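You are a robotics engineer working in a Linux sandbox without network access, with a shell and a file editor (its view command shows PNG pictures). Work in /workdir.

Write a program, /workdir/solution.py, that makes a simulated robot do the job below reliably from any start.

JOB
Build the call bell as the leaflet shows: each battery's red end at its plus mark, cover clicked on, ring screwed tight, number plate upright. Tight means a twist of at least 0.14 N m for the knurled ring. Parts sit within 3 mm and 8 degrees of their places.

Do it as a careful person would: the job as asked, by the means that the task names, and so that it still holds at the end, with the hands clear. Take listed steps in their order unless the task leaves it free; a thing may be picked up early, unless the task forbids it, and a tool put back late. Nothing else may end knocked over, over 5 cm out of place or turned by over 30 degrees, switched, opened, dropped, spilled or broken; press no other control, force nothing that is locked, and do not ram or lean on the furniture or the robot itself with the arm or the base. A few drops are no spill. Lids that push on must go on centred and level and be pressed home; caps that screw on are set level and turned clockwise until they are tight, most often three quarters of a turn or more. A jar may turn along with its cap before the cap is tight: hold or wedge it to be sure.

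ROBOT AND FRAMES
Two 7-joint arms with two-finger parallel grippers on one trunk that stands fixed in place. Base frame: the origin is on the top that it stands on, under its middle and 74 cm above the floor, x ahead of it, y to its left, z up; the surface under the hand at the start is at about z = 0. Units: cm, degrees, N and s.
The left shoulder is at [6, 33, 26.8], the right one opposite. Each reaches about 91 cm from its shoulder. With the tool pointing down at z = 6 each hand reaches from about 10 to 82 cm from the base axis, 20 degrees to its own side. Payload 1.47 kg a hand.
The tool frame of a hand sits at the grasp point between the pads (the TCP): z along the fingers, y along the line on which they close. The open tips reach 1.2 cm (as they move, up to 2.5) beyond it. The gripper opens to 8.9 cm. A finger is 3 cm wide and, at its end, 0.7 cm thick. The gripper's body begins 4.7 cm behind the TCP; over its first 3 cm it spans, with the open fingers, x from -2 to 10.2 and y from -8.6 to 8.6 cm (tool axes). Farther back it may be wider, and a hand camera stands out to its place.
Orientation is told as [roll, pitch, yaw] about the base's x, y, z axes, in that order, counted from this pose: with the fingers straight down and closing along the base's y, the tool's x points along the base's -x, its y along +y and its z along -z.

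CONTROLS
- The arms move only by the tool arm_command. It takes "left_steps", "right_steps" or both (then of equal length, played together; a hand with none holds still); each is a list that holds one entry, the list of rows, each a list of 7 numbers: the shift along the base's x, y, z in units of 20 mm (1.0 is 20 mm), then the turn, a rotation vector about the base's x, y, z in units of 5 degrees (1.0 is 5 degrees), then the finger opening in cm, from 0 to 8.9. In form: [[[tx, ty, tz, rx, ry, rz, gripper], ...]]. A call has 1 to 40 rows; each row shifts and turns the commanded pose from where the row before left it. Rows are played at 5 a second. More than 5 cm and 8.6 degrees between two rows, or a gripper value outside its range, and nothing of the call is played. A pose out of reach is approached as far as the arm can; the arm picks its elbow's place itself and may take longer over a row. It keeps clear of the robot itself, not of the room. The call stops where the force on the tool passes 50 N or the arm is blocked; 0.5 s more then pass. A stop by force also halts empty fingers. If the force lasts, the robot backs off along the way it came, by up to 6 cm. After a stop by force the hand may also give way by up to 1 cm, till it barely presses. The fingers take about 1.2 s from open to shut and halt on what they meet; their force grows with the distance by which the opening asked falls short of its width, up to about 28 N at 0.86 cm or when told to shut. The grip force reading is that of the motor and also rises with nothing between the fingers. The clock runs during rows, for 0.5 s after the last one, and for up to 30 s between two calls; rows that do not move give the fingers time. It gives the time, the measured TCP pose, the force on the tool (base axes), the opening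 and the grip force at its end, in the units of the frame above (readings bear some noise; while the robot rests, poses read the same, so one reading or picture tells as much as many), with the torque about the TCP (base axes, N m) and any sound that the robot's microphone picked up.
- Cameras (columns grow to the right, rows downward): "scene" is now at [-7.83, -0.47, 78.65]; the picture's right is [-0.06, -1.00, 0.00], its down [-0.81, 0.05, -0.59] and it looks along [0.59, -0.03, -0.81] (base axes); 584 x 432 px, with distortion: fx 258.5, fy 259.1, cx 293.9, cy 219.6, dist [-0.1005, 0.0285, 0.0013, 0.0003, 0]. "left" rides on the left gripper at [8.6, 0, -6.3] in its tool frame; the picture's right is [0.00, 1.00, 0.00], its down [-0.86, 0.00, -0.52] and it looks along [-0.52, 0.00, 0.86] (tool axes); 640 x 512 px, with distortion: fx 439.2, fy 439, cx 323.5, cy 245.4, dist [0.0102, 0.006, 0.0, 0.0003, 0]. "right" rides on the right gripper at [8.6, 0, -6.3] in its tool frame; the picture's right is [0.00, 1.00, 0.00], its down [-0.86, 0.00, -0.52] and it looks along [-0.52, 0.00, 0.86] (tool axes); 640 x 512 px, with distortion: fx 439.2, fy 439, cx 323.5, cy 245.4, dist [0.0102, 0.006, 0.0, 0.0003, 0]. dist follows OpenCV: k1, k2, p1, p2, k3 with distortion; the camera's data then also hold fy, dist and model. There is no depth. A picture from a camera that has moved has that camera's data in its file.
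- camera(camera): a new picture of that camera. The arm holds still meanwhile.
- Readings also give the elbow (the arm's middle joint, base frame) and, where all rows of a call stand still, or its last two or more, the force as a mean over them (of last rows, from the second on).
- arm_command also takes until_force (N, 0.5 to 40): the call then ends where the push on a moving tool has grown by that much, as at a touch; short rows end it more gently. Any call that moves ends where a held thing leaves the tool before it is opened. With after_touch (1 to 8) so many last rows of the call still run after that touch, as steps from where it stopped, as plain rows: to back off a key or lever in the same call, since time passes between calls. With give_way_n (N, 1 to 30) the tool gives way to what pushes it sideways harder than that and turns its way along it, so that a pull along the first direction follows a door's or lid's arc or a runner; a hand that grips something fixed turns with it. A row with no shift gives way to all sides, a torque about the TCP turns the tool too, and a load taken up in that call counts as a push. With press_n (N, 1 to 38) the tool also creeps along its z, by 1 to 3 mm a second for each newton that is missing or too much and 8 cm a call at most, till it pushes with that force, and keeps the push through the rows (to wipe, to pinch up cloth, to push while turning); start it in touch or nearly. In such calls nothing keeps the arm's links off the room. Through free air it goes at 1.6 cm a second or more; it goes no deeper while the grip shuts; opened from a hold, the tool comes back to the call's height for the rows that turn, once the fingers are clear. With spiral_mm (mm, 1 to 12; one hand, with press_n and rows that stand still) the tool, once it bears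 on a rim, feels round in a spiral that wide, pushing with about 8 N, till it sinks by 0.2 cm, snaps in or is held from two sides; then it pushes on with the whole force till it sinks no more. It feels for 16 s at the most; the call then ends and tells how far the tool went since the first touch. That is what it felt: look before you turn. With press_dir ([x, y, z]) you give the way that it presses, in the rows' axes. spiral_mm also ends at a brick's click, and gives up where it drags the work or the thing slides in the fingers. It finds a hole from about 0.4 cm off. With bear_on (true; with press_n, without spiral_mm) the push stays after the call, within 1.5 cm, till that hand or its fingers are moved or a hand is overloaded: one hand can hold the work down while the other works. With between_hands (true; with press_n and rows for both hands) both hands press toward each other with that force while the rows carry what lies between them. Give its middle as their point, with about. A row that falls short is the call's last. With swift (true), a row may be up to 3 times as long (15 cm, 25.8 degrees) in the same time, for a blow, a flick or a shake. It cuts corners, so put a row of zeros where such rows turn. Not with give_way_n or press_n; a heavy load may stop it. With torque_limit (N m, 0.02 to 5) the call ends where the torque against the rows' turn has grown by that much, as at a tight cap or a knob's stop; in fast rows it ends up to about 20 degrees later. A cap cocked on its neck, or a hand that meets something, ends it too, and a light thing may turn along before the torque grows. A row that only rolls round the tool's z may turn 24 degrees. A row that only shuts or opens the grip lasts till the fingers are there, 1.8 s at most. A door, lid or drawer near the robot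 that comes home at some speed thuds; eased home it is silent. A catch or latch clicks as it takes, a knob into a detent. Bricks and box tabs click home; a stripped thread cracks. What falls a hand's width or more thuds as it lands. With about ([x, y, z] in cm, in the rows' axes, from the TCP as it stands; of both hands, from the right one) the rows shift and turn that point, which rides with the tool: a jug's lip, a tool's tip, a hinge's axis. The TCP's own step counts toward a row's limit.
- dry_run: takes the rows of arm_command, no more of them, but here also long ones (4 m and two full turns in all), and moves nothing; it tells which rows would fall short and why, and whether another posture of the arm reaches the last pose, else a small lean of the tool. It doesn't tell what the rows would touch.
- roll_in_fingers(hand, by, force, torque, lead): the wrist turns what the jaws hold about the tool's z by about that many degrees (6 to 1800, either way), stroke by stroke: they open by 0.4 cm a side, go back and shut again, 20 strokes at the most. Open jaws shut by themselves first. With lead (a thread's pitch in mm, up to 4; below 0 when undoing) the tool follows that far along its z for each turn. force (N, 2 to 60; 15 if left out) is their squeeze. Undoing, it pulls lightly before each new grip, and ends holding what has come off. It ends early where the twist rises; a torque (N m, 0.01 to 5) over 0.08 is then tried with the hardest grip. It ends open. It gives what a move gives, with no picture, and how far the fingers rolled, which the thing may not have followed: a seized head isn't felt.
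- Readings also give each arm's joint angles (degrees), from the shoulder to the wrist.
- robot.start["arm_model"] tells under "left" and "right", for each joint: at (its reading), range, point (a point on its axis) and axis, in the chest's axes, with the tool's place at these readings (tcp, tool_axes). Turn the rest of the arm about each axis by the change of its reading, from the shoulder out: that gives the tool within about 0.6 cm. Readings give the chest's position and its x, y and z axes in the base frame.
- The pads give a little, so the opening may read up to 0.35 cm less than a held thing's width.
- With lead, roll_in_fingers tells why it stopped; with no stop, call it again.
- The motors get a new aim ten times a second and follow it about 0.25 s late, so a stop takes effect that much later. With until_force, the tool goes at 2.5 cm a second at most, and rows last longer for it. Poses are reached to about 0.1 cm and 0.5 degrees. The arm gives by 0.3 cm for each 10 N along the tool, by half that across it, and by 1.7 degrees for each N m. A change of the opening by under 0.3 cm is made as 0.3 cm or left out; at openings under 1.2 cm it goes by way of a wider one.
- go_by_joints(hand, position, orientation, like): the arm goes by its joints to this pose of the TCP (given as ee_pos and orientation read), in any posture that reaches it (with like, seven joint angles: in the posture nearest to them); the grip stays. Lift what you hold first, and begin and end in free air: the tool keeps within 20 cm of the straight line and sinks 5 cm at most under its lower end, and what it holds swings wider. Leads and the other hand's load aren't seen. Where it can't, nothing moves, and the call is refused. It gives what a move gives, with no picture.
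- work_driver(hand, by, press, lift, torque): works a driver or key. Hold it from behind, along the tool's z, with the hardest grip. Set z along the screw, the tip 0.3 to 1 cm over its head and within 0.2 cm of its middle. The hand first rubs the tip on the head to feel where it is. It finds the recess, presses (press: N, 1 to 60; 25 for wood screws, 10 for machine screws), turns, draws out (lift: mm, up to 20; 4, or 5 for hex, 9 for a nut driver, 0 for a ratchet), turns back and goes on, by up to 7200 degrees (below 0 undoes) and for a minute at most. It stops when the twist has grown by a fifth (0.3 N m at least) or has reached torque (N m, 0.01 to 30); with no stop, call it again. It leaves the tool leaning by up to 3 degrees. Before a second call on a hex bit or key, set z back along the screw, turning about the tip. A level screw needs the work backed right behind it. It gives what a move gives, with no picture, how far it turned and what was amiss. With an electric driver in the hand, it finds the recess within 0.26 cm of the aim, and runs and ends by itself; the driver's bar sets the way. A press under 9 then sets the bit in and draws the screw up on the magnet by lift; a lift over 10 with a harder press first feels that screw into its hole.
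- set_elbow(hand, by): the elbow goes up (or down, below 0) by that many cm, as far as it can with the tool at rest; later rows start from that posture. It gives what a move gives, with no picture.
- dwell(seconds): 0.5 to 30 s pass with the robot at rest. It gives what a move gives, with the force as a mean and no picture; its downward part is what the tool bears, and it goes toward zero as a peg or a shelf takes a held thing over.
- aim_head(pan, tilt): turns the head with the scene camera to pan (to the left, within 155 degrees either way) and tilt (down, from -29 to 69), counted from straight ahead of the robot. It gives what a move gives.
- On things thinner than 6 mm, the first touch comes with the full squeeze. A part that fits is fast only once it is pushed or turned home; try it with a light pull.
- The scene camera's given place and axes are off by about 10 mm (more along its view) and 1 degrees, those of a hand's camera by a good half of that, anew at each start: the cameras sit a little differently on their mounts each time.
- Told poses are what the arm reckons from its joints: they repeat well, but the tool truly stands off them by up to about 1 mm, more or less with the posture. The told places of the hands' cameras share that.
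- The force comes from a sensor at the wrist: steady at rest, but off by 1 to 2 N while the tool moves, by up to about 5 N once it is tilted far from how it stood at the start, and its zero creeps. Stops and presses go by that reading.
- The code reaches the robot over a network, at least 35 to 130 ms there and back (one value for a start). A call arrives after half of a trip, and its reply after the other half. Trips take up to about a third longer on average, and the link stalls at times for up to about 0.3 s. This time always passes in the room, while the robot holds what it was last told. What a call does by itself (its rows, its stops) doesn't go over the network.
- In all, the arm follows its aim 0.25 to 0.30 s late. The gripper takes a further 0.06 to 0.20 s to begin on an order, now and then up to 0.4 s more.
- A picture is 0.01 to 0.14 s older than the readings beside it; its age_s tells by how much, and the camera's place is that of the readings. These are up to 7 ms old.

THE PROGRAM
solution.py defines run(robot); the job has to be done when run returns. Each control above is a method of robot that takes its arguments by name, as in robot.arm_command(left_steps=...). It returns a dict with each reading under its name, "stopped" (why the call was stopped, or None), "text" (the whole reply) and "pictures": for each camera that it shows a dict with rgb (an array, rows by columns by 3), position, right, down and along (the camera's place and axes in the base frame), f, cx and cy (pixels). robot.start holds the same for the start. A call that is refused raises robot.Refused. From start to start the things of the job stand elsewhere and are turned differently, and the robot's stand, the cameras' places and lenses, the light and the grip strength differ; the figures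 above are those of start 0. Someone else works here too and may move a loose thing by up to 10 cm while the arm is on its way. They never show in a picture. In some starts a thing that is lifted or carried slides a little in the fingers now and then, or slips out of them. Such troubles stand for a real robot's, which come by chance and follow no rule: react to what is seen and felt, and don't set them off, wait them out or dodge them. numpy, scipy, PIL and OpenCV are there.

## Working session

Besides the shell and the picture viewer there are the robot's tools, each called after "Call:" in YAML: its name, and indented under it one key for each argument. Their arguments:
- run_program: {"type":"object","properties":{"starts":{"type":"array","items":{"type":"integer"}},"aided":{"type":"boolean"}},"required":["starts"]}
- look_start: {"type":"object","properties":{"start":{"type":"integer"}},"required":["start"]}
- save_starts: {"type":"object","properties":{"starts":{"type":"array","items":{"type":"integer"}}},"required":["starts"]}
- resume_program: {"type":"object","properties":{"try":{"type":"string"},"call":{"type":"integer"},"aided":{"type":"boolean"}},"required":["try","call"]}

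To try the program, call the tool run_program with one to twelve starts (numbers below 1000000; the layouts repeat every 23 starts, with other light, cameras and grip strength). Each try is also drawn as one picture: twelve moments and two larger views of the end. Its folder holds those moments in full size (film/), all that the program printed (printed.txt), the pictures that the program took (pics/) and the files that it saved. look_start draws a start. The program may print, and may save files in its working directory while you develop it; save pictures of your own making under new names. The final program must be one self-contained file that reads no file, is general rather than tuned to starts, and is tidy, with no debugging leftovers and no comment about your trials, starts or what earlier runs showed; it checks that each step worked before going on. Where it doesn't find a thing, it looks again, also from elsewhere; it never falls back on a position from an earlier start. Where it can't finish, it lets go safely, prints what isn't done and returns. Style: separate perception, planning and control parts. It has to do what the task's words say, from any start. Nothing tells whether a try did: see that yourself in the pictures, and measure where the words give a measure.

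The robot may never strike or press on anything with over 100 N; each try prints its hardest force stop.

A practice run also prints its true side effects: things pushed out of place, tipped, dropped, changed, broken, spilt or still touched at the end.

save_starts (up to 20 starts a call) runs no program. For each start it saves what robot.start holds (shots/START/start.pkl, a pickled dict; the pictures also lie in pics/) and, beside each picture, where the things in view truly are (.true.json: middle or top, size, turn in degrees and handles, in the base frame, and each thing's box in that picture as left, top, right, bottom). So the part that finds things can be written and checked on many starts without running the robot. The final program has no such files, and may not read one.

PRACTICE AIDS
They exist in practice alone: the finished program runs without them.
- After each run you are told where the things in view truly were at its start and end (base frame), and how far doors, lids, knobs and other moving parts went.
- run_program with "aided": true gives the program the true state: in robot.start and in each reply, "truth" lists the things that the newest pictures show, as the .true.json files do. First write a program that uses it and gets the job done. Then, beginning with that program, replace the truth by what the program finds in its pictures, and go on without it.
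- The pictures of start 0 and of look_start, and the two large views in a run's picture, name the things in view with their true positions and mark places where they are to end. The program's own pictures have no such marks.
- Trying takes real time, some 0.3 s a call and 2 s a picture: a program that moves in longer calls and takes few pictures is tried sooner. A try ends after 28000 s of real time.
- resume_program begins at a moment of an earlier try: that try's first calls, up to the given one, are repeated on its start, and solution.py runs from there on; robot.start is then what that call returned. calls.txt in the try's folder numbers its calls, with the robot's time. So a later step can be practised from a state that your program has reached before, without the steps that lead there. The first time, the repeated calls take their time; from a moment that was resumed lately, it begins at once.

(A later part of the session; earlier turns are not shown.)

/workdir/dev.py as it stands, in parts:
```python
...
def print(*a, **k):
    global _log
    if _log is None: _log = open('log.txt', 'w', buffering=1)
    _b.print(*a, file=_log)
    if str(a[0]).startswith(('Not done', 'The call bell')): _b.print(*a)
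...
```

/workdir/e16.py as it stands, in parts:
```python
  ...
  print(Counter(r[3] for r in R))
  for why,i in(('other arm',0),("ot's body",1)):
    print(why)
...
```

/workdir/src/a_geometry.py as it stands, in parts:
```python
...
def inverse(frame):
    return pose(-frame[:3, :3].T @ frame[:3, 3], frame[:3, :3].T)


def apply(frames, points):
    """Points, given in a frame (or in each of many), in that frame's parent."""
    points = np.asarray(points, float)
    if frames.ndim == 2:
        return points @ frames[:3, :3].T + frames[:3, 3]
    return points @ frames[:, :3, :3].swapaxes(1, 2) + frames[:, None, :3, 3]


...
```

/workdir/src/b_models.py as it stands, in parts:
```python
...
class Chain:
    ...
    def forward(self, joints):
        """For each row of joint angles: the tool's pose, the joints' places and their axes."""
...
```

```bash
cd /workdir && cat > e17.py <<'E'
from e16 import *
import itertools
S=[r for r in R if r[3]=='other arm']; K=[r for r in R if r[3]=='ok' and r[0]=='right']
def poly(h,q):
    t,p,a=ch[h].forward(q); return np.r_[[p[0,0]*(1,1,0)],p[0,[0,2,3,4,6]],[t[0,:3,3]]],t[0]
print(poly('left',S[0][2])[0])
def segd(r):
    A=poly(r[0],r[1])[0]; B=poly('left',r[2])[0]; f=lambda P:np.linspace(P[:-1],P[1:],30).swapaxes(0,1)
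    return np.linalg.norm(f(A)[:,None,:,None]-f(B)[None,:,None],axis=-1).min((2,3))
DS=np.array([segd(r) for r in S]); DK=np.array([segd(r) for r in K])
for name,sl in (('all',np.s_[:,:,:]),('nocol',np.s_[:,:,1:])):
    print(name,np.sort(DS[sl].min((1,2))).round(1),np.sort(DK[sl].min((1,2)))[:12].round(1))
for r,d in list(zip(S,DS))[:30]:
    t=poly(r[0],r[1])[1]; print(d.min().round(1),np.unravel_index(d.argmin(),d.shape)[0],np.unravel_index(d.argmin(),d.shape)[1],apply(inverse(t),(6,33,26.8)).round(),end=' | ')
E
python e17.py
```

```text
[[ 6.01 33.    0.  ]
 [ 6.01 33.   26.8 ]
 [ 3.49 29.72 55.81]
 [ 6.49 33.98 56.54]
 [26.68 62.69 55.78]
 [31.16 69.05 46.23]
 [31.3  69.29 31.26]]
all [14.5 15.6 15.7 15.8 15.9 16.1 16.7 16.9 16.9 17.  17.1 17.3 17.4 17.4 17.4 17.7 17.8 17.8 17.9 18.1 18.2 18.4 18.5 18.7 18.9 19.  19.  19.1 19.1 19.1 19.2 19.3 19.4 19.6 19.6 19.7 19.9 20.2 20.5
 21.2 21.7 21.9 22.  22.3 22.4 22.5 22.8 24.  24. ] [14.2 15.8 16.8 16.9 17.1 17.3 17.8 18.2 19.3 19.5 19.5 19.6]
nocol [16.1 16.2 16.7 16.7 16.9 17.1 17.4 17.5 17.6 17.7 17.8 17.8 18.  18.1 18.1 18.2 18.2 18.4 18.5 18.5 18.6 18.7 18.7 18.9 19.  19.1 19.1 19.2 19.3 19.3 19.6 19.6 19.6 19.7 20.2 20.5 20.5 20.7 21.2
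 21.5 21.8 22.1 22.4 22.4 22.5 22.8 23.7 24.  24.6] [16.6 16.8 16.9 18.2 19.8 20.1 20.2 20.2 20.5 20.7 21.7 21.7]
24.0 4 1 [24.  1. -2.] | 22.8 5 0 [23. -2.  2.] | 21.7 5 0 [ 6. 21. -6.] | 17.8 5 0 [12. 15. -7.] | 18.7 4 0 [ 13. -11. -22.] | 15.8 5 0 [ 13. -13.  -3.] | 17.9 4 0 [ -1. -18. -19.] | 19.9 5 0 [15. 15. -3.] | 19.6 4 1 [ -7. -20. -12.] | 24.0 5 0 [25. -0. -8.] | 16.9 4 0 [ 12.  12. -22.] | 19.0 4 0 [ -4. -17. -26.] | 17.7 4 1 [ 15. -10. -15.] | 17.1 4 0 [ -7.  16. -20.] | 17.4 5 0 [-17.  -8.  -5.] | 21.9 5 0 [ 8. 20. -5.] | 16.9 5 0 [ 12. -14. -10.] | 19.2 4 1 [13. 16. -2.] | 22.0 5 0 [ -3. -22.  -6.] | 19.3 4 1 [-15. -12.  -6.] | 18.2 4 0 [  8.  16. -15.] | 22.5 4 1 [ -1. -23.  -4.] | 17.4 5 0 [ 13. -10.   5.] | 16.7 5 0 [13. -6.  9.] | 19.1 5 0 [18.  5.  5.] | 18.5 4 1 [ 10.  15. -14.] | 18.1 4 1 [  7.  17. -15.] | 17.4 4 0 [ -9.  15. -21.] | 20.2 4 1 [12. 17. -0.] | 17.8 4 1 [ 15.  10. -17.] | 
```

```bash
cd /workdir && ls && wc -l src/*.py && cat build.sh && cat ed.py && cat src/f_scout.py
```

```text
ALL
__pycache__
an1.py
an2.py
an3.py
build.sh
bundle.py
cal.pkl
collect.py
colours.pkl
data.py
dev.py
e1.py
e10.py
e11.py
e12.py
e13.py
e14.py
e15.py
e16.py
e17.py
e2.py
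e3.py
e4.py
e5.py
e6.py
e7.py
e8.py
e9.py
ed.py
kin0.py
lab.py
lg.py
mont.py
pics
runs
shots
show.py
solution.py
src
src_v1
src_v2
start0
t.py
t2.py
t3.py
t4.py
t5.py
t6.py
t7.py
tab.py
tp.py
tr.py
v
x1.py
xlib.py
   237 src/a_geometry.py
   281 src/b_models.py
   156 src/c1_views.py
   178 src/c2_search.py
   238 src/c3_scene.py
   328 src/d_planning.py
   188 src/e_control.py
   217 src/f_scout.py
   239 src/g_job.py
  2062 total
#!/bin/sh
cat src/*.py dev.py > solution.py && python -m py_compile solution.py && python -m pyflakes solution.py 2>/dev/null | head
import sys
def ed(f,*pairs):
    f='src/'+f if not f.startswith('/') else f
    s=open(f).read()
    for a,b in zip(pairs[::2],pairs[1::2]):
        if s.count(a)!=1: print('!!',s.count(a),f,a[:70]); continue
        s=s.replace(a,b)
    open(f,'w').write(s)
# ======================================================================================
# The job: looking around
# ======================================================================================

STATIONS = [(0, 38, 36), (0, 24, 8), (0, 46, 10), (0, 68, 10),
            (1, 26, -20), (0, 12, 14), (0, 62, 34), (0, 84, 8), (1, 48, -32), (1, 68, -16), (1, 12, -12)]
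CLOSE = (20, 27, 36)
KIT = {"battery": 2, "cover": 1, "module": 1, "button": 1, "ring": 1, "plate": 1}


class Scout:
    """Takes the pictures that perception needs, and keeps the world up to date."""

    def __init__(self, link, mover):
        self.link, self.mover, self.planner, self.arms = link, mover, mover.planner, mover.arms
        self.world = self.planner.world
        pictures = link.robot.start["pictures"]
        self.cameras = {arm: Camera(inverse(arm.tool) @ told_pose(pictures[arm.hand])) for arm in self.arms}
        self.foot, self.fitted = Thing("foot"), []

    def robot_bodies(self, looking=None):
        bodies = [solid.corners() for solid in MAST]
        for arm in self.arms:
            bodies += arm.chain.bodies(arm.joints)[:1 if arm is looking else None]
        return bodies

    def snap(self, arm):
        picture = self.link.call("camera", camera=arm.hand)["pictures"][arm.hand]
        return View(self.cameras[arm], picture, arm.opening, self.robot_bodies(arm))

    def look_at(self, arm, target, distances, earlier=(), **options):
        self.mover.travel(arm, self.planner.viewpoints(arm, target, distances, [view.eye for view in earlier], **options))
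        return self.snap(arm)

    def overview(self):
        """A picture from the head."""
        self.link.call("aim_head", pan=10, tilt=60)
        view = View(Camera(), self.link.call("camera", camera="scene")["pictures"]["scene"], robot_bodies=self.robot_bodies())
        view.camera.table = table_colour([view])
        return view

    def tour(self, stations):
        """Wide views from those of the stations that can be reached."""
        views = []
        for index, x, y in stations:
            try:
                views.append(self.look_at(self.arms[index], np.array([x, y, 0.0]), [52], tilts=(0, 10, 20)))
            except NoWay:
                continue
        for camera in {view.camera for view in views if view.camera.table is None}:
            camera.table = table_colour([view for view in views if view.camera is camera])
        return views

    def survey(self):
        """Finds the whole kit and what stands around it; returns the ways to the plus marks."""
        self.mover.clear_view()
        overview, views, stations = self.overview(), self.tour(STATIONS[:4]), STATIONS[4:]
        while True:
            leaflets = search_for(Thing("leaflet"), views + [overview], [])[:1]
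            feet = search_for(self.foot, views, leaflets)
            if leaflets and feet or not stations:
                break
            views += self.tour([stations.pop(0)])
        if not feet:
            raise Trouble("the foot is nowhere to be seen")
        self.foot.frame = feet[0].frame
        self.world.things, self.world.unseen = leaflets + [self.foot], 12.0
        self.take_stock(views)
        self.world.unseen = 3.0
        close = self.calibrate(self.arms[0])
        for leaflet in leaflets:
            leaflet.frame = Search(leaflet, views, []).refine(leaflet.frame, (1.2, 1.2, 0, 0, 0, 2)).frame
        while not self.take_stock(views) and stations:
            views += self.tour([stations.pop(0)])
        self.world.unseen = 0.0
        return find_plus_marks(self.foot, close)

    def take_stock(self, views):
        """Finds the boards, the parts and the cloth afresh; tells whether nothing is missing."""
        things = self.world.things = self.world.all("leaflet", "foot")
        things += find_boards(views, things)
        for kind, count in list(KIT.items())[:-1]:
            things += search_for(Thing(kind), views, things)[:count]
        for board in self.world.all("parts board"):
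            things += filter(None, [find_plate(board, views, self.world.besides(board))])
        for board in self.world.all("battery board"):
            face_cradles(board, views, self.world.besides(board))
        self.world.cloth = find_cloth(views, things)
        print("stock", [(t.kind, t.middle.round(1).tolist(), round(yaw_of(t.frame)), round(t.score, 2)) for t in things])  # DEV
        return all(len(self.world.all(kind)) == count for kind, count in KIT.items())

    def calibrate(self, arm):
        """Learns how the arm's camera sits, from views all round the foot; returns those views."""
        camera = self.cameras[arm]
        for _ in range(3):
            views = []
            for distance, tilts in ((31, (0, 16)), (21, (44, 31)), (29, (44, 31)), (20, (0, 16)), (23, (44, 31))):
                views.append(self.look_at(arm, self.foot.middle, [distance, distance + 9], views, tilts=tilts))
            if camera.table is None:
                camera.table = table_colour(views)
            if calibrate(camera, self.foot, views, self.world.besides(self.foot)):
                return views
            self.find_again(self.foot, arm, views[-1:])
        raise Trouble(f"the {arm.hand} camera could not be matched to the foot")

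    def prepare(self, arm):
        if not self.cameras[arm].calibrated:
            self.calibrate(arm)

    def find_again(self, thing, arm, views):
        """Searches for a thing that is not where it was: in these views, then around its last place, then everywhere."""
        def tries():
            yield views
            wide = []
            for distance in (38, 48):
                if self.planner.viewpoints(arm, thing.middle, [distance]):
                    wide.append(self.look_at(arm, thing.middle, [distance], wide))
                    yield wide
            yield self.tour(STATIONS[:4])
            if arm.load is None:
                yield self.tour(STATIONS[4:])

        others = self.world.besides(thing)
        on_foot = self.world.besides(thing, self.foot) + [Thing(kind, self.foot.frame @ seat) for kind, seat in self.fitted]
        for group in filter(None, tries()):
            found = search_for(thing, group, others)
            if not found and thing is not self.foot:
                found = search_for(thing, group, on_foot, lambda places: self.foot.distance(places) < 1.0, (FLOOR, 2.4, 3.5))
            print("again", thing.kind, [(t.middle.round(1).tolist(), round(t.score, 2)) for t in found])  # DEV
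            if found:
                thing.frame = found[0].frame
                return
        raise Trouble(f"the {thing.kind} is nowhere to be seen")

    def close_views(self, target):
        """Two close views of a spot from different sides, by the working arm if it can."""
        for arm in self.mover.by_turns():
            if self.planner.viewpoints(arm, target, CLOSE):
                self.prepare(arm)
                first = self.look_at(arm, target, CLOSE)
                return arm, [first, self.look_at(arm, target, CLOSE, [first])]
        raise NoWay("no hand can get a look at it")

    def locate(self, part, seats):
        """Finds exactly how a part lies, which may be in one of these seats on the foot, and the things beside it."""
        for _ in range(4):
            arm, views = self.close_views(part.middle)
            if self.foot.distance(part.middle) < 3.5 and not self.refit(self.foot, views):
                self.find_foot(arm, views[-1])
            scores = pin_down(part, views, self.world.besides(part), [self.foot.frame @ seat for seat in seats])
            print("locate", part.kind, part.middle, "yaw %.1f tilt %.1f" % (yaw_of(part.frame), angle_between(part.frame[:3, 2], UP)), scores)  # DEV
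            if scores.min() > 0.5 and scores.mean() > 0.6:
                for board in self.world.all("battery board", "parts board"):
                    if board.distance(part.middle) < 3.5 and self.refit(board, views) and board.shape.studs:
                        face_cradles(board, views, self.world.besides(board))
                        print("   board", board.middle, yaw_of(board.frame))  # DEV
                return
            self.find_again(part, arm, views[-1:])
        raise Trouble(f"the {part.kind} cannot be made out clearly")

    def refit(self, thing, views):
        """Corrects the pose of the foot or a board; tells whether the views show it about where it was."""
        fit = thing.at(thing.frame)
        shares = fit_edges(fit, views, self.world.besides(thing), ON_TABLE, (8, 5, 3, 1.5))
        print("   refit", thing.kind, shares, np.r_[difference(fit.frame, thing.frame)])  # DEV
        if shares.mean() > 0.35:
            thing.frame = standing(*fit.frame[:2, 3], 0, yaw_of(fit.frame))
        return shares.mean() > 0.35

    def find_foot(self, arm, view):
        """Finds the foot after it has been moved."""
        for _ in range(3):
            self.find_again(self.foot, arm, [view])
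            view = self.look_at(arm, self.foot.middle, [26, 34])
            if follow_foot(self.foot, view, self.world.besides(self.foot)):
                return
        raise Trouble("the foot cannot be made out clearly")

    def check_foot(self, arm, view):
        """Corrects the foot's pose by a view from above it, or finds it again and gives up the present move."""
        if not follow_foot(self.foot, view, self.world.besides(self.foot)):
            self.find_foot(arm, view)
            raise Trouble("the foot has been moved")

    def check_part(self, arm, part):
        """Corrects a part's pose by a view from right above it."""
        view, seen = self.snap(arm), part.at(part.frame)
        share = fit_edges(seen, [view], self.world.besides(part), (0.15, 0.15, 0.01, 0.3, 0.3, 2), (6, 4, 2, 1.5))[0]
        print("   check", part.kind, "%.2f" % share, np.r_[difference(seen.frame, part.frame)])  # DEV
        if share < 0.33 or np.linalg.norm(seen.middle - part.middle) > 0.45:
            raise Trouble(f"the {part.kind} is no longer where it was")
        part.frame = seen.frame

    def note_load(self, arm, doubt=0.12):
        """Notes how a part sits in the fingers while it rests on its support."""
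        view = self.snap(arm)
        arm.load.frame = view.tool @ arm.hold
        take_imprint(arm.load, view, self.world.besides(arm.load), doubt)
        arm.hold, arm.slid = inverse(view.tool) @ arm.load.frame, False

    def check_load(self, arm):
        """Finds how the load sits in the fingers by now; returns the view."""
        view = self.snap(arm)
        arm.load.frame = view.tool @ arm.hold
        seen, slid = fit_load(arm.load, view)
        arm.hold, arm.slid = inverse(view.tool) @ arm.load.frame, arm.slid or slid or not seen
        if not seen or slid and arm.load.kind == "plate":
            raise Trouble(f"the {arm.load.kind} has slid in the fingers")
        return view

    def mount(self, part, seat):
        """Notes that a part now belongs to the foot."""
        self.world.things.remove(part)
        self.fitted.append((part.kind, seat))
        self.foot.shape = foot_shape([(SHAPES[kind], frame) for kind, frame in self.fitted])
```

```bash
cd /workdir && cat src/c3_scene.py
```

```text
# ======================================================================================
# Perception: what stands where
# ======================================================================================

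LEVELS = (0.0, 1.0)
CONVINCING = 0.55
ON_TABLE = (0.3, 0.3, 0.01, 0.03, 0.03, 2)


def table_colour(views):
    """The commonest colour of the top in front of the robot."""
    spots = grid(np.arange(12.0, 80), np.arange(-30.0, 35), [0])
    samples = []
    for view in views:
        pixels = view.project(spots)
        samples.append(view.read(view.rgb, pixels[view.read(open_pixels(view, ()), pixels) > 0]) + 1)
    samples = np.concatenate(samples)
    samples = samples[samples.sum(1) > 0.6 * np.median(samples.sum(1))]
    hues = np.log(samples[:, [0, 2]] / samples[:, 1:2])
    near = cKDTree(hues).query_ball_point(hues[::10], 0.05)
    return np.median(samples[max(near, key=len)], axis=0)


def within_reach(places):
    return (places[:, 0] > -12) & (np.linalg.norm(places[:, :2], axis=1) < 105) & (np.abs(places[:, 1]) < 68)


def search_for(thing, views, others, allowed=within_reach, levels=LEVELS):
    """The convincing finds of a thing that stands on the table or, if it is a part, at one of the levels; best first."""
    rests = [shift(z=level) for level in (levels if thing.kind in PARTS else [0.0])]
    found = []
    for find in Search(thing, views, others).find(rests, allowed):
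        if find.score > CONVINCING - 0.15 * (thing.kind == "leaflet") and all(
                np.linalg.norm(find.middle - other.middle) > 0.55 * thing.shape.reach for other in found):
            found.append(find)
    return found


def find_boards(views, others):
    """The two boards: of all that look like one, the best two that do not overlap."""
    pairs = [(a, b) for a in search_for(Thing("battery board"), views, others) + [None]
             for b in search_for(Thing("parts board"), views, others) + [None]
             if a is None or b is None or np.linalg.norm(a.middle - b.middle) > 14]
    boards = [board for board in max(pairs, key=lambda pair: sum(b.score for b in pair if b)) if board]
    for board in boards:
        fit_edges(board, views, others, ON_TABLE)
    return boards


def face_cradles(board, views, others):
    """Turns the battery board so that its posts are on the side where the views show them."""
    feet = np.array([stud.frame[:3, 3] for stud in board.shape.studs])
    sides = [board.frame, board.frame @ turn(z=180)]
    contrasts = []
    for frame in sides:
        values = [0.0]
        for view in views:
            patches = apply(frame, feet[:, None] + spread_over(0.45, 0.55, [-0.2], 7))
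            shown = view.shows(patches.reshape(-1, 3), others).reshape(patches.shape[:2]).all(1)
            greys = np.log(view.read(view.rgb, view.project(patches[shown])).sum(-1) + 20)
            values += list(greys.std(1))
        contrasts.append(np.median(values))
    board.frame = sides[int(np.argmax(contrasts))]


def find_plate(board, views, others):
    """The plate in its stand, at either side of the parts board; the board is turned to match."""
    search = Search(Thing("plate"), views, others)
    tries = []
    for side in (board.frame, board.frame @ turn(z=180)):
        plate = search.refine(side @ STAND, (0.25, 0.25, 0, 1, 1, 1.5), 6)
        plate.score = search.score(plate)
        tries.append((plate, side))
    plate, board.frame = max(tries, key=lambda pair: pair[0].score)
    return plate if plate.score > 0.45 else None


def find_cloth(views, things):
    """Points that fill the room which the red cloth may take up, or None."""
    step = 1.25
    xs, ys = np.arange(0, 115, step), np.arange(-60, 75, step)
    points = grid(xs, ys, np.arange(0.6, 13.5, step))
    votes, vetoes = np.zeros(len(points), bool), np.zeros(len(points), bool)
    for view in views:
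        mask = cv2.morphologyEx(np.uint8(likeness(view, "cloth") > 0.5), cv2.MORPH_CLOSE, np.ones((11, 11)))
        pixels = view.project(points)
        shown = view.read(open_pixels(view, things), pixels) > 0
        votes |= shown & (view.read(mask, pixels) > 0)
        vetoes |= shown & (view.read(mask, pixels) == 0)
    filled = (votes & ~vetoes).reshape(len(xs), len(ys), -1)
    _, labels, stats, _ = cv2.connectedComponentsWithStats(np.uint8(filled[..., :2].any(2)))
    ground = (labels > 0) & (stats[labels, cv2.CC_STAT_AREA] * step ** 2 > 50)
    heights = 1.5 + 1.7 * step * distance_transform_edt(ground)
    filled &= ground[..., None] & (points[:, 2].reshape(filled.shape) < heights[..., None])
    return cKDTree(points[filled.ravel()]) if filled.any() else None


def find_plus_marks(foot, views):
    """For each battery bay, the way along the foot's y (1 or -1) to its red plus mark."""
    cross = np.r_[spread_over(0.4, 0, [1.7]), spread_over(0, 0.4, [1.7])]
    ways = []
    for bay in BAYS:
        redness = []
        for way in (-1, 1):
            points = apply(foot.frame, cross + (bay, HOLDER[1] + 1.63 * way, 0))
            colours = np.concatenate([view.read(view.rgb, view.project(points[view.shows(points, [foot])])) for view in views])
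            redness.append(np.median(colours[:, 0] - colours[:, 1]) if len(colours) else np.nan)
        if not abs(redness[1] - redness[0]) > 8:
            raise Trouble("the plus marks cannot be made out")
        ways.append(1 if redness[1] > redness[0] else -1)
    return ways


def calibrate(camera, views):
    """Finds how a camera truly sits on its hand from the outline of the wide open fingers, which all the views share."""
    blend, tool = copy.copy(views[0]), views[0].tool
    blend.rgb, blend.tool, blend.robot_bodies, blend.cache = np.mean([view.rgb for view in views], 0), None, [], {}
    search, fits = Search(Thing("fingers"), [blend], ()), []
    for scale in (0.5, 0.8, 1.0, 1.2):
        fit = search.refine(tool, scale * np.array((0.8, 0.8, 0.8, 1, 1, 1)), 18, 300)
        fits.append((fit_edges(fit, [blend], (), (1, 1, 1, 2, 2, 2), (8, 4, 2, 1.5), spacing=2.0)[0], fit))
    share, fit = max(fits, key=lambda pair: pair[0])
    if share > 0.7:
        camera.error, camera.calibrated = inverse(blend.told) @ tool @ inverse(fit.frame) @ blend.frame, True
    print("calibrate", np.array([f[0] for f in fits]), np.r_[difference(camera.error, np.eye(4))].round(4).tolist())  # DEV


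def straightened(thing):
    """The pose of a thing; one that is round about its x is rolled so that its z points up."""
    if thing.shape.axis != 0:
        return thing.frame
    along = thing.frame[:3, 0]
    side = unit(np.cross(UP, along))
    return pose(thing.middle, np.c_[along, side, np.cross(along, side)]) @ pose(-thing.shape.middle)


def levelled(thing, levels):
    """The thing's pose if it lies flat at one of the levels, or None if it clearly does not."""
    frame = straightened(thing)
    tilt = angle_between(frame[:3, 2], UP)
    frame = turned_about(thing.middle, unit(np.cross(frame[:3, 2], UP)) * tilt, frame)
    sink = min((level - frame[2, 3] for level in levels), key=abs, default=np.inf)
    return shift(z=sink) @ frame if tilt < (15 if thing.shape.soft else 7) and abs(sink) < 0.45 else None


def pin_down(thing, views, others, seats=()):
    """Fits a part in all its freedoms to close views, starting from its pose; returns its score in each view.

    A pose that is level, on the table, a board or one of the seats, is preferred if it fits about as well.
    """
    supports = [other for other in others if other.kind == "foot" and other.distance(thing.middle) < 3.5]
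    apart = [other for other in others if other not in supports]
    search = Search(thing, views, apart, supports)
    spread = np.array((0.5, 0.3, 0.4, 3, 8, 4) if thing.kind == "plate" else (0.5, 0.5, 0.5, 14, 14, 8))
    fits = []
    for scale in (1.0, 1.0, 1.3, 0.3):
        fit = search.refine(thing.frame, scale * spread, 15, axes=thing.frame[:3, :3])
        fits.append((fit_edges(fit, views, others, (0.3, 0.3, 0.3, 4, 4, 4)).mean(), fit))
    share, best = max(fits, key=lambda pair: pair[0])
    levels = [seat[2, 3] for seat in seats if np.linalg.norm((seat - best.frame)[:2, 3]) < 0.5]
    if not any(foot.distance(best.frame[:3, 3]) < 0.3 for foot in supports):
        levels += LEVELS
    frame = levelled(best, levels)
    if frame is not None:
        flat = thing.at(frame)
        flat_share = fit_edges(flat, views, others, (0.3, 0.3, 0.04, 0.05, 0.05, 3), (4, 3, 2, 1.5)).mean()
        print("   level %.2f %.2f tilt %.1f" % (flat_share, share, angle_between(best.frame[:3, 2], UP)))  # DEV
        if flat_share > share - 0.12:
            best = flat
    thing.frame = straightened(best)
    return np.array([Search(thing, [view], apart, supports).score(thing) for view in views])


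def take_imprint(part, view, others, doubt):
    """Fits a held part whose place along the pads is in doubt, and notes every edge that it shows between them."""
    axes, part.imprint = view.tool[:3, :3], None
    level = np.c_[unit(np.cross(axes[:, 1], UP)), axes[:, 1], UP]
    if doubt > 0.3:
        part.frame = Search(part, [view], ()).refine(part.frame, (doubt, 0.02, 0.02, 0, 0.3, 0), 15, axes=level).frame
    share = fit_edges(part, [view], others, (0.12, 0.05, 0.004, 0.1, 0.4, 0.3), (6, 4, 2, 1.5), level)[0]
    edges, direction = edge_pixels(view)
    pixels, normals = np.argwhere(edges)[:, ::-1], np.c_[np.cos(direction[edges]), np.sin(direction[edges])]
    inside = part.hides(view.eye, view.eye + 30 * view.rays(pixels), 0.06)
    points, turned = outline(part, view, (), 2.0)
    covered = ~view.shows(apply(part.frame, points), others)
    points, turned = points[covered], turned[covered]
    if inside.any():
        pixels, normals = pixels[inside][::1 + inside.sum() // 500], normals[inside][::1 + inside.sum() // 500]
        pixels, found = nearest_edges(view, pixels, normals, 1.5)
        track = view.eye + np.arange(4, 18, 0.05)[:, None] * view.rays(pixels)[:, None]
        spots = track[np.arange(len(track)), np.maximum(part.distance(track), 0).argmin(1)]
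        found &= view.shows(spots, others)
        points, turned = np.r_[points, apply(inverse(part.frame), spots[found])], np.r_[turned, normals[found]]
    part.imprint = points, turned
    print("   imprint", part.kind, "%.2f" % share, len(points), (np.abs(turned[:, 1]) > 0.5).sum())  # DEV


def imprint_match(part, view):
    """The share of the imprint's crosswise edges, which any slide between the pads would move, that the view shows."""
    points, normals = outline(part, view, ())
    crosswise = np.abs(normals[:, 1]) > 0.5
    if not crosswise.any():
        return 0.0
    pixels = view.project(apply(part.frame, points[crosswise]))
    edges, found = nearest_edges(view, pixels, normals[crosswise], 2)
    return float((found & (np.linalg.norm(edges - pixels, axis=1) < 1.2)).mean())


def fit_load(part, view):
    """Follows a part that may have slid or swung between the pads; tells whether it is made out, and whether it has."""
    axes, steady = view.tool[:3, :3], imprint_match(part, view)
    fits = [(steady + 0.15, part)]
    for scale in (0.2, 0.5, 1.0, 1.5) if steady < 0.7 else ():
        slid = Search(part, [view], ()).refine(part.frame, scale * np.array((0.5, 0.02, 0.5, 0.3, 10, 0.3)), 15, axes=axes)
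        fit_edges(slid, [view], (), (0.2, 0.03, 0.2, 0.2, 3, 0.2), axes=axes)
        offset, spin = difference(slid.frame, part.frame)
        fits.append((imprint_match(slid, view) - 0.08 * np.linalg.norm(offset) - 0.005 * np.linalg.norm(spin), slid))
    match, best = max(fits, key=lambda pair: pair[0])
    change = np.r_[difference(inverse(view.tool) @ best.frame, inverse(view.tool) @ part.frame)]  # DEV
    print("   load", part.kind, np.array([f[0] for f in fits]), "change", change, "score %.2f" % match)  # DEV
    if match > 0.4:
        part.frame = best.frame
    return match > 0.4, best is not part


def follow_foot(foot, view, others):
    """Corrects the foot's pose by one close view; tells whether the view shows it about where it was."""
    fits = []
    for start in (foot.frame, Search(foot, [view], others).refine(foot.frame, (0.4, 0.4, 0, 0, 0, 2), 9).frame):
        fit = foot.at(start)
        fits.append((fit_edges(fit, [view], others, (0.2, 0.2, 0.02, 0.08, 0.08, 1), (6, 4, 2, 1.5))[0] + 0.05 * (not fits), fit))
    share, fit = max(fits, key=lambda pair: pair[0])
    print("   foot", np.array([f[0] for f in fits]), "change", np.r_[difference(fit.frame, foot.frame)])  # DEV
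    if share > 0.4:
        foot.frame = standing(*fit.frame[:2, 3], 0, yaw_of(fit.frame))
    return share > 0.4
```

```bash
cd /workdir && cat src/d_planning.py
```

```text
# ======================================================================================
# Planning: grips and seats
# ======================================================================================

DOWN = turn(x=180)
PICK_LIFT, PICK_BACK = 2.8, 3.2
LEANS = {0: 0, 12: 0.7, -12: 1.2, 24: 1.6, -24: 2.6, 35: 2.8, 46: 4.0, 55: 5.5}
CORNER_LEANS = {25: 0, 34: 0.8, 17: 1, 44: 2, -25: 1.5, -17: 2, 0: 4}


def holds(headings, leans, slides=(0.0,), skews=(0,), extra=0.0):
    """Ways to take hold: the hand's heading, lean, slide along the part and skew, and how awkward that is."""
    return [(heading, lean, slide, skew, cost + 2 * abs(slide) + abs(skew) / 5 + extra)
            for heading in headings for lean, cost in leans.items() for slide in slides for skew in skews]


class Handling:
    """How a kind of part is held and put in.

    tips is the height of the fingertips above its bottom, entry the height above its seat at which it may
    first touch, enough the one at which it may be let go, push the most force with which the fingers put it in.
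    """

    def __init__(self, tips, entry, enough, push, ways):
        self.tips, self.entry, self.enough, self.push, self.ways = tips, entry, enough, push, ways


ALL_ROUND = range(0, 360, 15)
HANDLING = {
    "battery": Handling(0.14, 1.0, 0.75, 18, holds((0, 180), CORNER_LEANS, (0, -0.5, 0.5, -1.1, 1.1, -1.7, 1.7))
                        + holds((90, 270), LEANS, extra=2.0) + holds((90, 270), {0: 0}, (-1, 1), extra=2.0)
                        + holds((0, 180), {34: 1, 44: 2, -25: 2}, (0, -1.1, 1.1), (-22, 22))),
    "cover": Handling(0.6, 1.7, 0.9, 18, holds((0, 90, 180, 270), LEANS, (0, -1, 1))),
    "module": Handling(0.8, 0.6, 0.35, 12, holds(ALL_ROUND, LEANS)),
    "button": Handling(0.45, 0.4, 0.3, 0, holds(ALL_ROUND, LEANS)),
    "ring": Handling(0.75, 2.6, 0.35, 9, holds(ALL_ROUND, LEANS)),
    "plate": Handling(3.6, 1.0, 0.35, 16, holds((0, 180), LEANS)),
}


def hand_pose(position, heading, pitch=0.0):
    """Fingers down with the camera towards heading; pitch leans the fingers to the camera's side."""
    return standing(*position, heading) @ turn(y=-pitch) @ DOWN


def rest_pose(arm):
    """Where a hand waits: high up and out to its own side."""
    side = np.sign(arm.chain.shoulder[1])
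    return hand_pose((19, 60 * side, 42), 90 * side)


def fingertip_pose(pitch, opening, past):
    """The tool pose whose lowest fingertip corners are at height zero, so far past the z axis."""
    side = 1 if pitch >= 0 else -1
    return hand_pose((-side * past, 0, 0), 0, pitch) @ shift(side * PAD_HALF, 0, -tip_depth(opening))


class Grip:
    """A way to hold a part: grasp is the tool's pose in the part's frame, hold the part's in the tool's afterwards.

    They differ by the skew, which the fingers take out as they close. The fingers come down wide and let go loose.
    """

    def __init__(self, part, heading=0, pitch=0, slide=0.0, skew=0, cost=0.0):
        tips = HANDLING[part.kind].tips
        gripped = np.concatenate([solid.corners() for solid in part.shape.solids if solid.corners()[:, 2].max() > tips])
        self.width = round(2 * np.abs(gripped @ turn(z=heading)[:3, 1]).max() + 0.06, 1)
        self.wide = self.width + (0.9 if part.kind == "battery" else 1.4) + abs(skew) / 20
        self.loose = max(self.width + 0.55, 1.9)
        past = min(PAD_HALF * np.cos(np.radians(pitch)), 0.22 / np.tan(np.radians(max(abs(pitch), 1))))
        spot, hand = turn(z=heading) @ shift(slide, 0, tips), fingertip_pose(pitch, self.width, past)
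        self.grasp, self.hold, self.cost = spot @ turn(z=skew) @ hand, inverse(spot @ hand), cost


def alike(part, frame):
    """All the poses in which a part looks as it does in the given one."""
    yaws = range(0, 360, 15) if part.shape.axis == 2 else (0, 180) if part.kind == "cover" else (0,)
    return [frame @ turn(z=yaw) for yaw in yaws]


def seats(plus_ways):
    """Where the parts belong on the foot; the ring's seat is the start of its thread."""
    return {"battery": [standing(bay, HOLDER[1], 1.7, 90 * way) for bay, way in zip(BAYS, plus_ways)],
            "cover": [shift(*HOLDER, FLOOR)], "module": [shift(*COLLAR, FLOOR)], "button": [shift(*COLLAR, 3.0)],
            "ring": [shift(*COLLAR, 1.9)], "plate": [shift(*SLOT, FLOOR)]}


def misfit(part, frame):
    """How far a part is from a pose: sideways, in height, and in degrees."""
    offset = part.middle - part.at(frame).middle
    axis = part.shape.axis
    if axis is not None:
        angle = angle_between(part.frame[:3, axis], frame[:3, axis])
    else:
        angle = min(np.linalg.norm(difference(part.frame, each)[1]) for each in alike(part, frame))
    return np.linalg.norm(offset[:2]), offset[2], angle


# ======================================================================================
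# Planning: postures and ways
# ======================================================================================

Pick = namedtuple("Pick", "cost arm grip joints")


def by_cost(picks):
    return sorted((pick for pick in picks if pick.cost < np.inf), key=lambda pick: pick.cost)


def effort(joints, start):
    """About how many seconds the way from start to each posture takes, with a charge on odd postures."""
    return np.abs(joints - start).max(-1) / 55 + np.abs(joints[..., 2]) / 40 + np.abs(joints[..., 4]) / 70


class Planner:
    """Finds postures and ways that keep clear of all that is known."""

    def __init__(self, world, arms):
        self.world, self.arms = world, arms

    def gaps(self, points, skip=()):
        """The distance from each point to the table or the nearest thing on it."""
        gaps = points[..., 2].copy()
        for thing in self.world.besides(*skip):
            margin = 1.0 if thing.kind == "leaflet" else 0.0
            near = np.linalg.norm(points - thing.middle, axis=-1) - thing.shape.reach - margin < np.minimum(gaps, 12)
            gaps[near] = np.minimum(gaps[near], thing.distance(points[near]) - margin)
        if self.world.cloth is not None:
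            low = gaps > points[..., 2] - 20
            gaps[low] = np.minimum(gaps[low], self.world.cloth.query(points[low], distance_upper_bound=12)[0])
        return gaps

    def robot_gaps(self, arm, points):
        """The distance from each point to the mast, the arms' columns and the other arm at its rest."""
        solids = MAST + [solid for each in self.arms for solid in each.chain.column]
        gaps = np.min([solid.distance(points) for solid in solids], axis=0)
        for other in self.arms:
            if other is not arm:
                centres, radii = other.chain.spheres(other.rest)
                hand = apply(other.chain.forward(other.rest)[0][0], [(0, 0, -9), (8, 0, -8), (0, 0, -1)])
                for centre, radius in zip(np.r_[centres[0], hand], np.r_[radii, 9, 4, 7]):
                    gaps = np.minimum(gaps, np.linalg.norm(points - centre, axis=-1) - radius)
        return gaps

    def room(self, arm, joints, points, skip):
        """The room left in each posture around the arm and these points, which ride with its tool."""
        hand = apply(arm.chain.forward(joints)[0], points)
        centres, radii = arm.chain.spheres(joints)
        upper_arm = np.linalg.norm(hand[:, ::4, None] - centres[:, None, :2], axis=-1) - radii[:2]
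        own = np.min([self.robot_gaps(arm, hand).min(1) - 1.0, upper_arm.min((1, 2)),
                      (self.robot_gaps(arm, centres[:, 3:]) - radii[3:]).min(1) + 1.0], axis=0)
        around_hand = np.minimum(self.gaps(hand, skip), hand[..., 2] - self.world.unseen).min(1)
        return np.min([around_hand, (self.gaps(centres, skip) - radii).min(1), 6 * own], axis=0)

    def travel_room(self, arm, joints):
        """The room left in each posture around the arm as it is, with its load."""
        points = list(gripper_points(round(arm.opening, 1)))
        if arm.load is not None:
            points.append(apply(arm.hold, arm.load.shape.skin[::2]))
        return self.room(arm, joints, np.concatenate(points), [arm.load])

    def detours(self, arm, ends):
        """Postures by which a way may lead: drawn back from either end, and high ones with either end's wrist."""
        postures = []
        for joints in ends:
            tool = arm.chain.forward(joints)[0][0]
            ways = (UP, -tool[:3, 2], unit(UP + unit((45, 0, 0) - tool[:3, 3] * (1, 1, 0))))
            tools = [pose(length * way) @ tool for way in ways for length in (4, 9, 17, 27)]
            found, reached = arm.chain.solve(np.array(tools), joints)
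            postures += list(found[reached & (np.abs(found[:, 6] - joints[6]) < 90)])
            for first, second, fourth in grid((ends[0][0], ends[1][0], 0), (-25, 5), (85, 120)):
                postures.append([first, second, joints[2] / 2, fourth, *joints[4:]])
        return postures

    def route(self, arm, goal):
        """Postures that lead to the goal by the shortest clear way, or None."""
        ends = np.array([arm.joints, goal])
        end_places, end_rooms = arm.chain.forward(ends)[0][:, :3, 3], self.travel_room(arm, ends)

        def clear(postures):
            away = np.linalg.norm(arm.chain.forward(postures)[0][:, None, :3, 3] - end_places, axis=2)
            return self.travel_room(arm, postures) >= np.minimum(3.5, (end_rooms - 0.3 + 0.2 * away).min(1))

        @lru_cache(None)
        def open_leg(a, b):
            path = np.linspace(stops[a], stops[b], int(np.abs(stops[b] - stops[a]).max() / 3) + 3)
            return clear(path[::4]).all() and clear(path).all()

        stops = ends
        if open_leg(0, 1):
            return self.in_short_legs(arm, ends)
        detours = np.array(self.detours(arm, ends))
        stops = np.r_[ends, detours[clear(detours)]]
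        lengths = np.linalg.norm((stops[:, None] - stops) * (1, 1, 1, 1, 0.6, 0.6, 0.3), axis=2) + 20
        for _ in range(150):
            before, path = dijkstra(lengths, indices=0, return_predecessors=True)[1], [1]
            if before[1] < 0:
                break
            while path[0]:
                path.insert(0, int(before[path[0]]))
            blocked = next((leg for leg in zip(path, path[1:]) if not open_leg(*leg)), None)
            if blocked is None:
                return self.in_short_legs(arm, stops[path])
            lengths[blocked] = lengths[blocked[::-1]] = np.inf
        return None

    def in_short_legs(self, arm, stops):
        """The stops after the first, with more between them wherever the tool would swing wide."""
        result = []
        for a, b in zip(stops, stops[1:]):
            places = arm.chain.forward(np.linspace(a, b, 9))[0][:, :3, 3]
            swing = np.linalg.norm(places - np.linspace(places[0], places[-1], 9), axis=1).max()
            sink = places[[0, -1], 2].min() - places[:, 2].min()
            result += self.in_short_legs(arm, [a, (a + b) / 2, b]) if swing > 15 or sink > 3.5 else [b]
        return result

    def viewpoints(self, arm, target, distances, earlier=(), tilts=(0, 16, 31, 44)):
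        """Postures from which the hand camera sees the target, best first; near ones and new sights are preferred."""
        aim = unit(np.array([0, -0.08 if arm.load is None else -0.3, 1.0]))
        tools = []
        for heading, tilt, distance in grid(np.arange(0, 360, 15), tilts, distances):
            tool = hand_pose((0, 0, 0), heading, 31 - tilt)
            camera = tool @ CAMERA_MOUNT
            tools.append(pose(target - distance * camera[:3, :3] @ aim - camera[:3, 3]) @ tool)
        joints, reached = arm.chain.postures(np.array(tools))
        joints, cameras = joints[reached], np.array(tools)[reached] @ CAMERA_MOUNT
        if not len(joints):
            return []
        sights = target - cameras[:, :3, 3]
        lengths = np.linalg.norm(sights, axis=1)
        cost = effort(joints, arm.joints) + 0.4 * lengths
        for eye in earlier:
            cost += 0.2 * np.maximum(0, 42 - angle_between(sights, target - eye))
        rays = cameras[:, None, :3, 3] + np.linspace(0, 1 - 5 / lengths, 14).T[..., None] * sights[:, None]
        cost += 20 * (self.gaps(rays, [arm.load]).min(1) < 1.0)
        clear = self.travel_room(arm, joints) > 2.5
        return list(joints[clear][np.argsort(cost[clear])])

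    def approaches(self, arm, tools, lift, openings, skip, back=0.0, slack=0.0):
        """For each tool pose, the posture that stands off it by lift and back, and its cost.

        The cost is infinite where there is no room, though the fingers may lack as much as slack.
        """
        tools = np.array(tools)
        low, reached = arm.chain.postures(tools)
        high, also = arm.chain.solve(pose(lift) @ tools @ shift(z=-back), low)
        usable = reached & also & (np.abs(high - low).max(1) < 60)
        costs = np.full(len(tools), np.inf)
        if usable.any():
            tools, low = tools[usable], low[usable]
            fingers, body = gripper_points(max(openings))
            fingers = np.concatenate([fingers] + [fingertip_points(opening) for opening in openings])
            fingers = apply(tools, fingers)
            near = np.minimum(self.gaps(fingers, skip).min(1), self.robot_gaps(arm, fingers[:, ::7]).min(1) - 0.6)
            far = np.minimum(self.room(arm, low, body, skip), self.room(arm, high[usable], body, skip))
            cost = 0.25 * effort(high[usable], arm.joints) + 4 * np.abs(tools[:, 2, 1]) + 1.5 * (np.abs(low[:, 4]) > 90)
            cost += np.maximum(0, 65 - low[:, 3]) / 15 + np.maximum(0, np.abs(low[:, 6]) - 150) / 15
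            cost += 5 * np.maximum(0, 0.4 - near) + 0.6 * np.maximum(0, 3 - far)
            costs[usable] = np.where((near > 0.03 - slack) & (far > 0.5 - slack), cost, np.inf)
        return high, costs

    def placing(self, arm, part, grip, goals):
        """The cheapest of the goals for a part in that grip: its cost, the goal and the posture above it.

        A part that is in the hand already counts as it truly sits there, and may be let go a little above the goal.
        """
        hold, slack = (arm.hold, 0.2) if arm.load is part else (grip.hold, 0.0)
        tools, lift = shift(z=slack) @ np.array(goals) @ inverse(hold), (HANDLING[part.kind].entry + 2.5) * UP
        postures, costs = self.approaches(arm, tools, lift, (grip.width, grip.loose), [part], slack=slack)
        best = int(np.argmin(costs))
        return costs[best], goals[best], postures[best]

    def pickings(self, arm, part):
        """The ways in which the arm can take a part, best first."""
        ways, picks = [Grip(part, *way) for way in HANDLING[part.kind].ways], []
        for openings in {(grip.width, grip.wide) for grip in ways}:
            group = [grip for grip in ways if (grip.width, grip.wide) == openings]
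            tools = [part.frame @ grip.grasp for grip in group]
            postures, costs = self.approaches(arm, tools, PICK_LIFT * part.frame[:3, 2], openings, [part], PICK_BACK)
            picks += [Pick(cost + grip.cost, arm, grip, joints) for cost, grip, joints in zip(costs, group, postures)]
        return by_cost(picks)

    def transfers(self, arms, part, goals, asides):
        """The picks after which a part can go to one of the goals, or at least aside, best first.

        The first of the arms is preferred.
        """
        plans = []
        for pick in by_cost(pick._replace(cost=pick.cost + 2.0 * (arm is not arms[0]))
                            for arm in arms for pick in self.pickings(arm, part))[:50]:
            if len(plans) > 3 and pick.cost + 0.5 > plans[3].cost:
                break
            cost = self.placing(pick.arm, part, pick.grip, goals)[0]
            if cost > 6 and asides:
                cost = min(cost, 6 + self.placing(pick.arm, part, pick.grip, asides)[0])
            plans = by_cost(plans + [pick._replace(cost=pick.cost + cost)])
        return plans

    def free_places(self, part, foot):
        """Poses in which a part can lie on the bare table near the foot, with room around it."""
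        spots = foot.middle * (1, 1, 0) + grid(np.arange(-27, 28, 3), np.arange(-27, 28, 3), [0])
        spots = spots[(spots[:, 0] > 12) & (spots[:, 0] < 70) & (np.abs(spots[:, 1]) < 32)]
        gaps = np.min([thing.distance(spots + UP) for thing in self.world.besides(part)], axis=0)
        if self.world.cloth is not None:
            gaps = np.minimum(gaps, self.world.cloth.query(spots)[0])
        gaps = np.minimum(gaps, self.robot_gaps(None, spots + 10 * UP) - 6)
        ranks = np.linalg.norm(spots - foot.middle, axis=1) + 4 * np.maximum(0, 8 - gaps)
        spots = spots[gaps > part.shape.reach + 1][np.argsort(ranks[gaps > part.shape.reach + 1])[:6]]
        return [standing(*spot, yaw_of(foot.frame) + yaw) for spot in spots for yaw in range(0, 360, 45)]

    def presses(self, arm, point, skip):
        """Tool poses that put the shut fingertips on a point, each with the posture above it, best first."""
        options = [(heading, pitch) for heading in range(0, 360, 15) for pitch in (0, 15, 30)]
        tools = [standing(*point, heading) @ fingertip_pose(pitch, 0.0, 0.0 if pitch else PAD_HALF) for heading, pitch in options]
        postures, costs = self.approaches(arm, shift(z=0.3) @ np.array(tools), 3 * UP, (0.0,), skip)
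        costs += np.array(options)[:, 1] / 5
        return [(tools[k], postures[k]) for k in np.argsort(costs) if costs[k] < np.inf]

    def stroke(self, arm, ring, grip, opening):
        """The longest clockwise turn that the arm can give the ring: its angle, first tool pose and the posture above."""
        tools = [ring.frame @ turn(z=-heading) @ inverse(grip.hold) for heading in range(0, 360, 15)]
        postures, costs = self.approaches(arm, tools, 4 * UP, (grip.width, opening), [ring])
        smooth = (np.abs(np.roll(postures, -1, 0) - postures).max(1) < 40) & (costs < np.inf) & (np.roll(costs, -1) < np.inf)
        lengths = [int(np.argmin(np.r_[np.roll(smooth, -k)[:14], False])) for k in range(24)]
        first = max(range(24), key=lambda k: lengths[k] - 0.1 * min(np.roll(costs, -k)[:lengths[k] + 1].max(), 9))
        return 15 * lengths[first], tools[first], postures[first]
```

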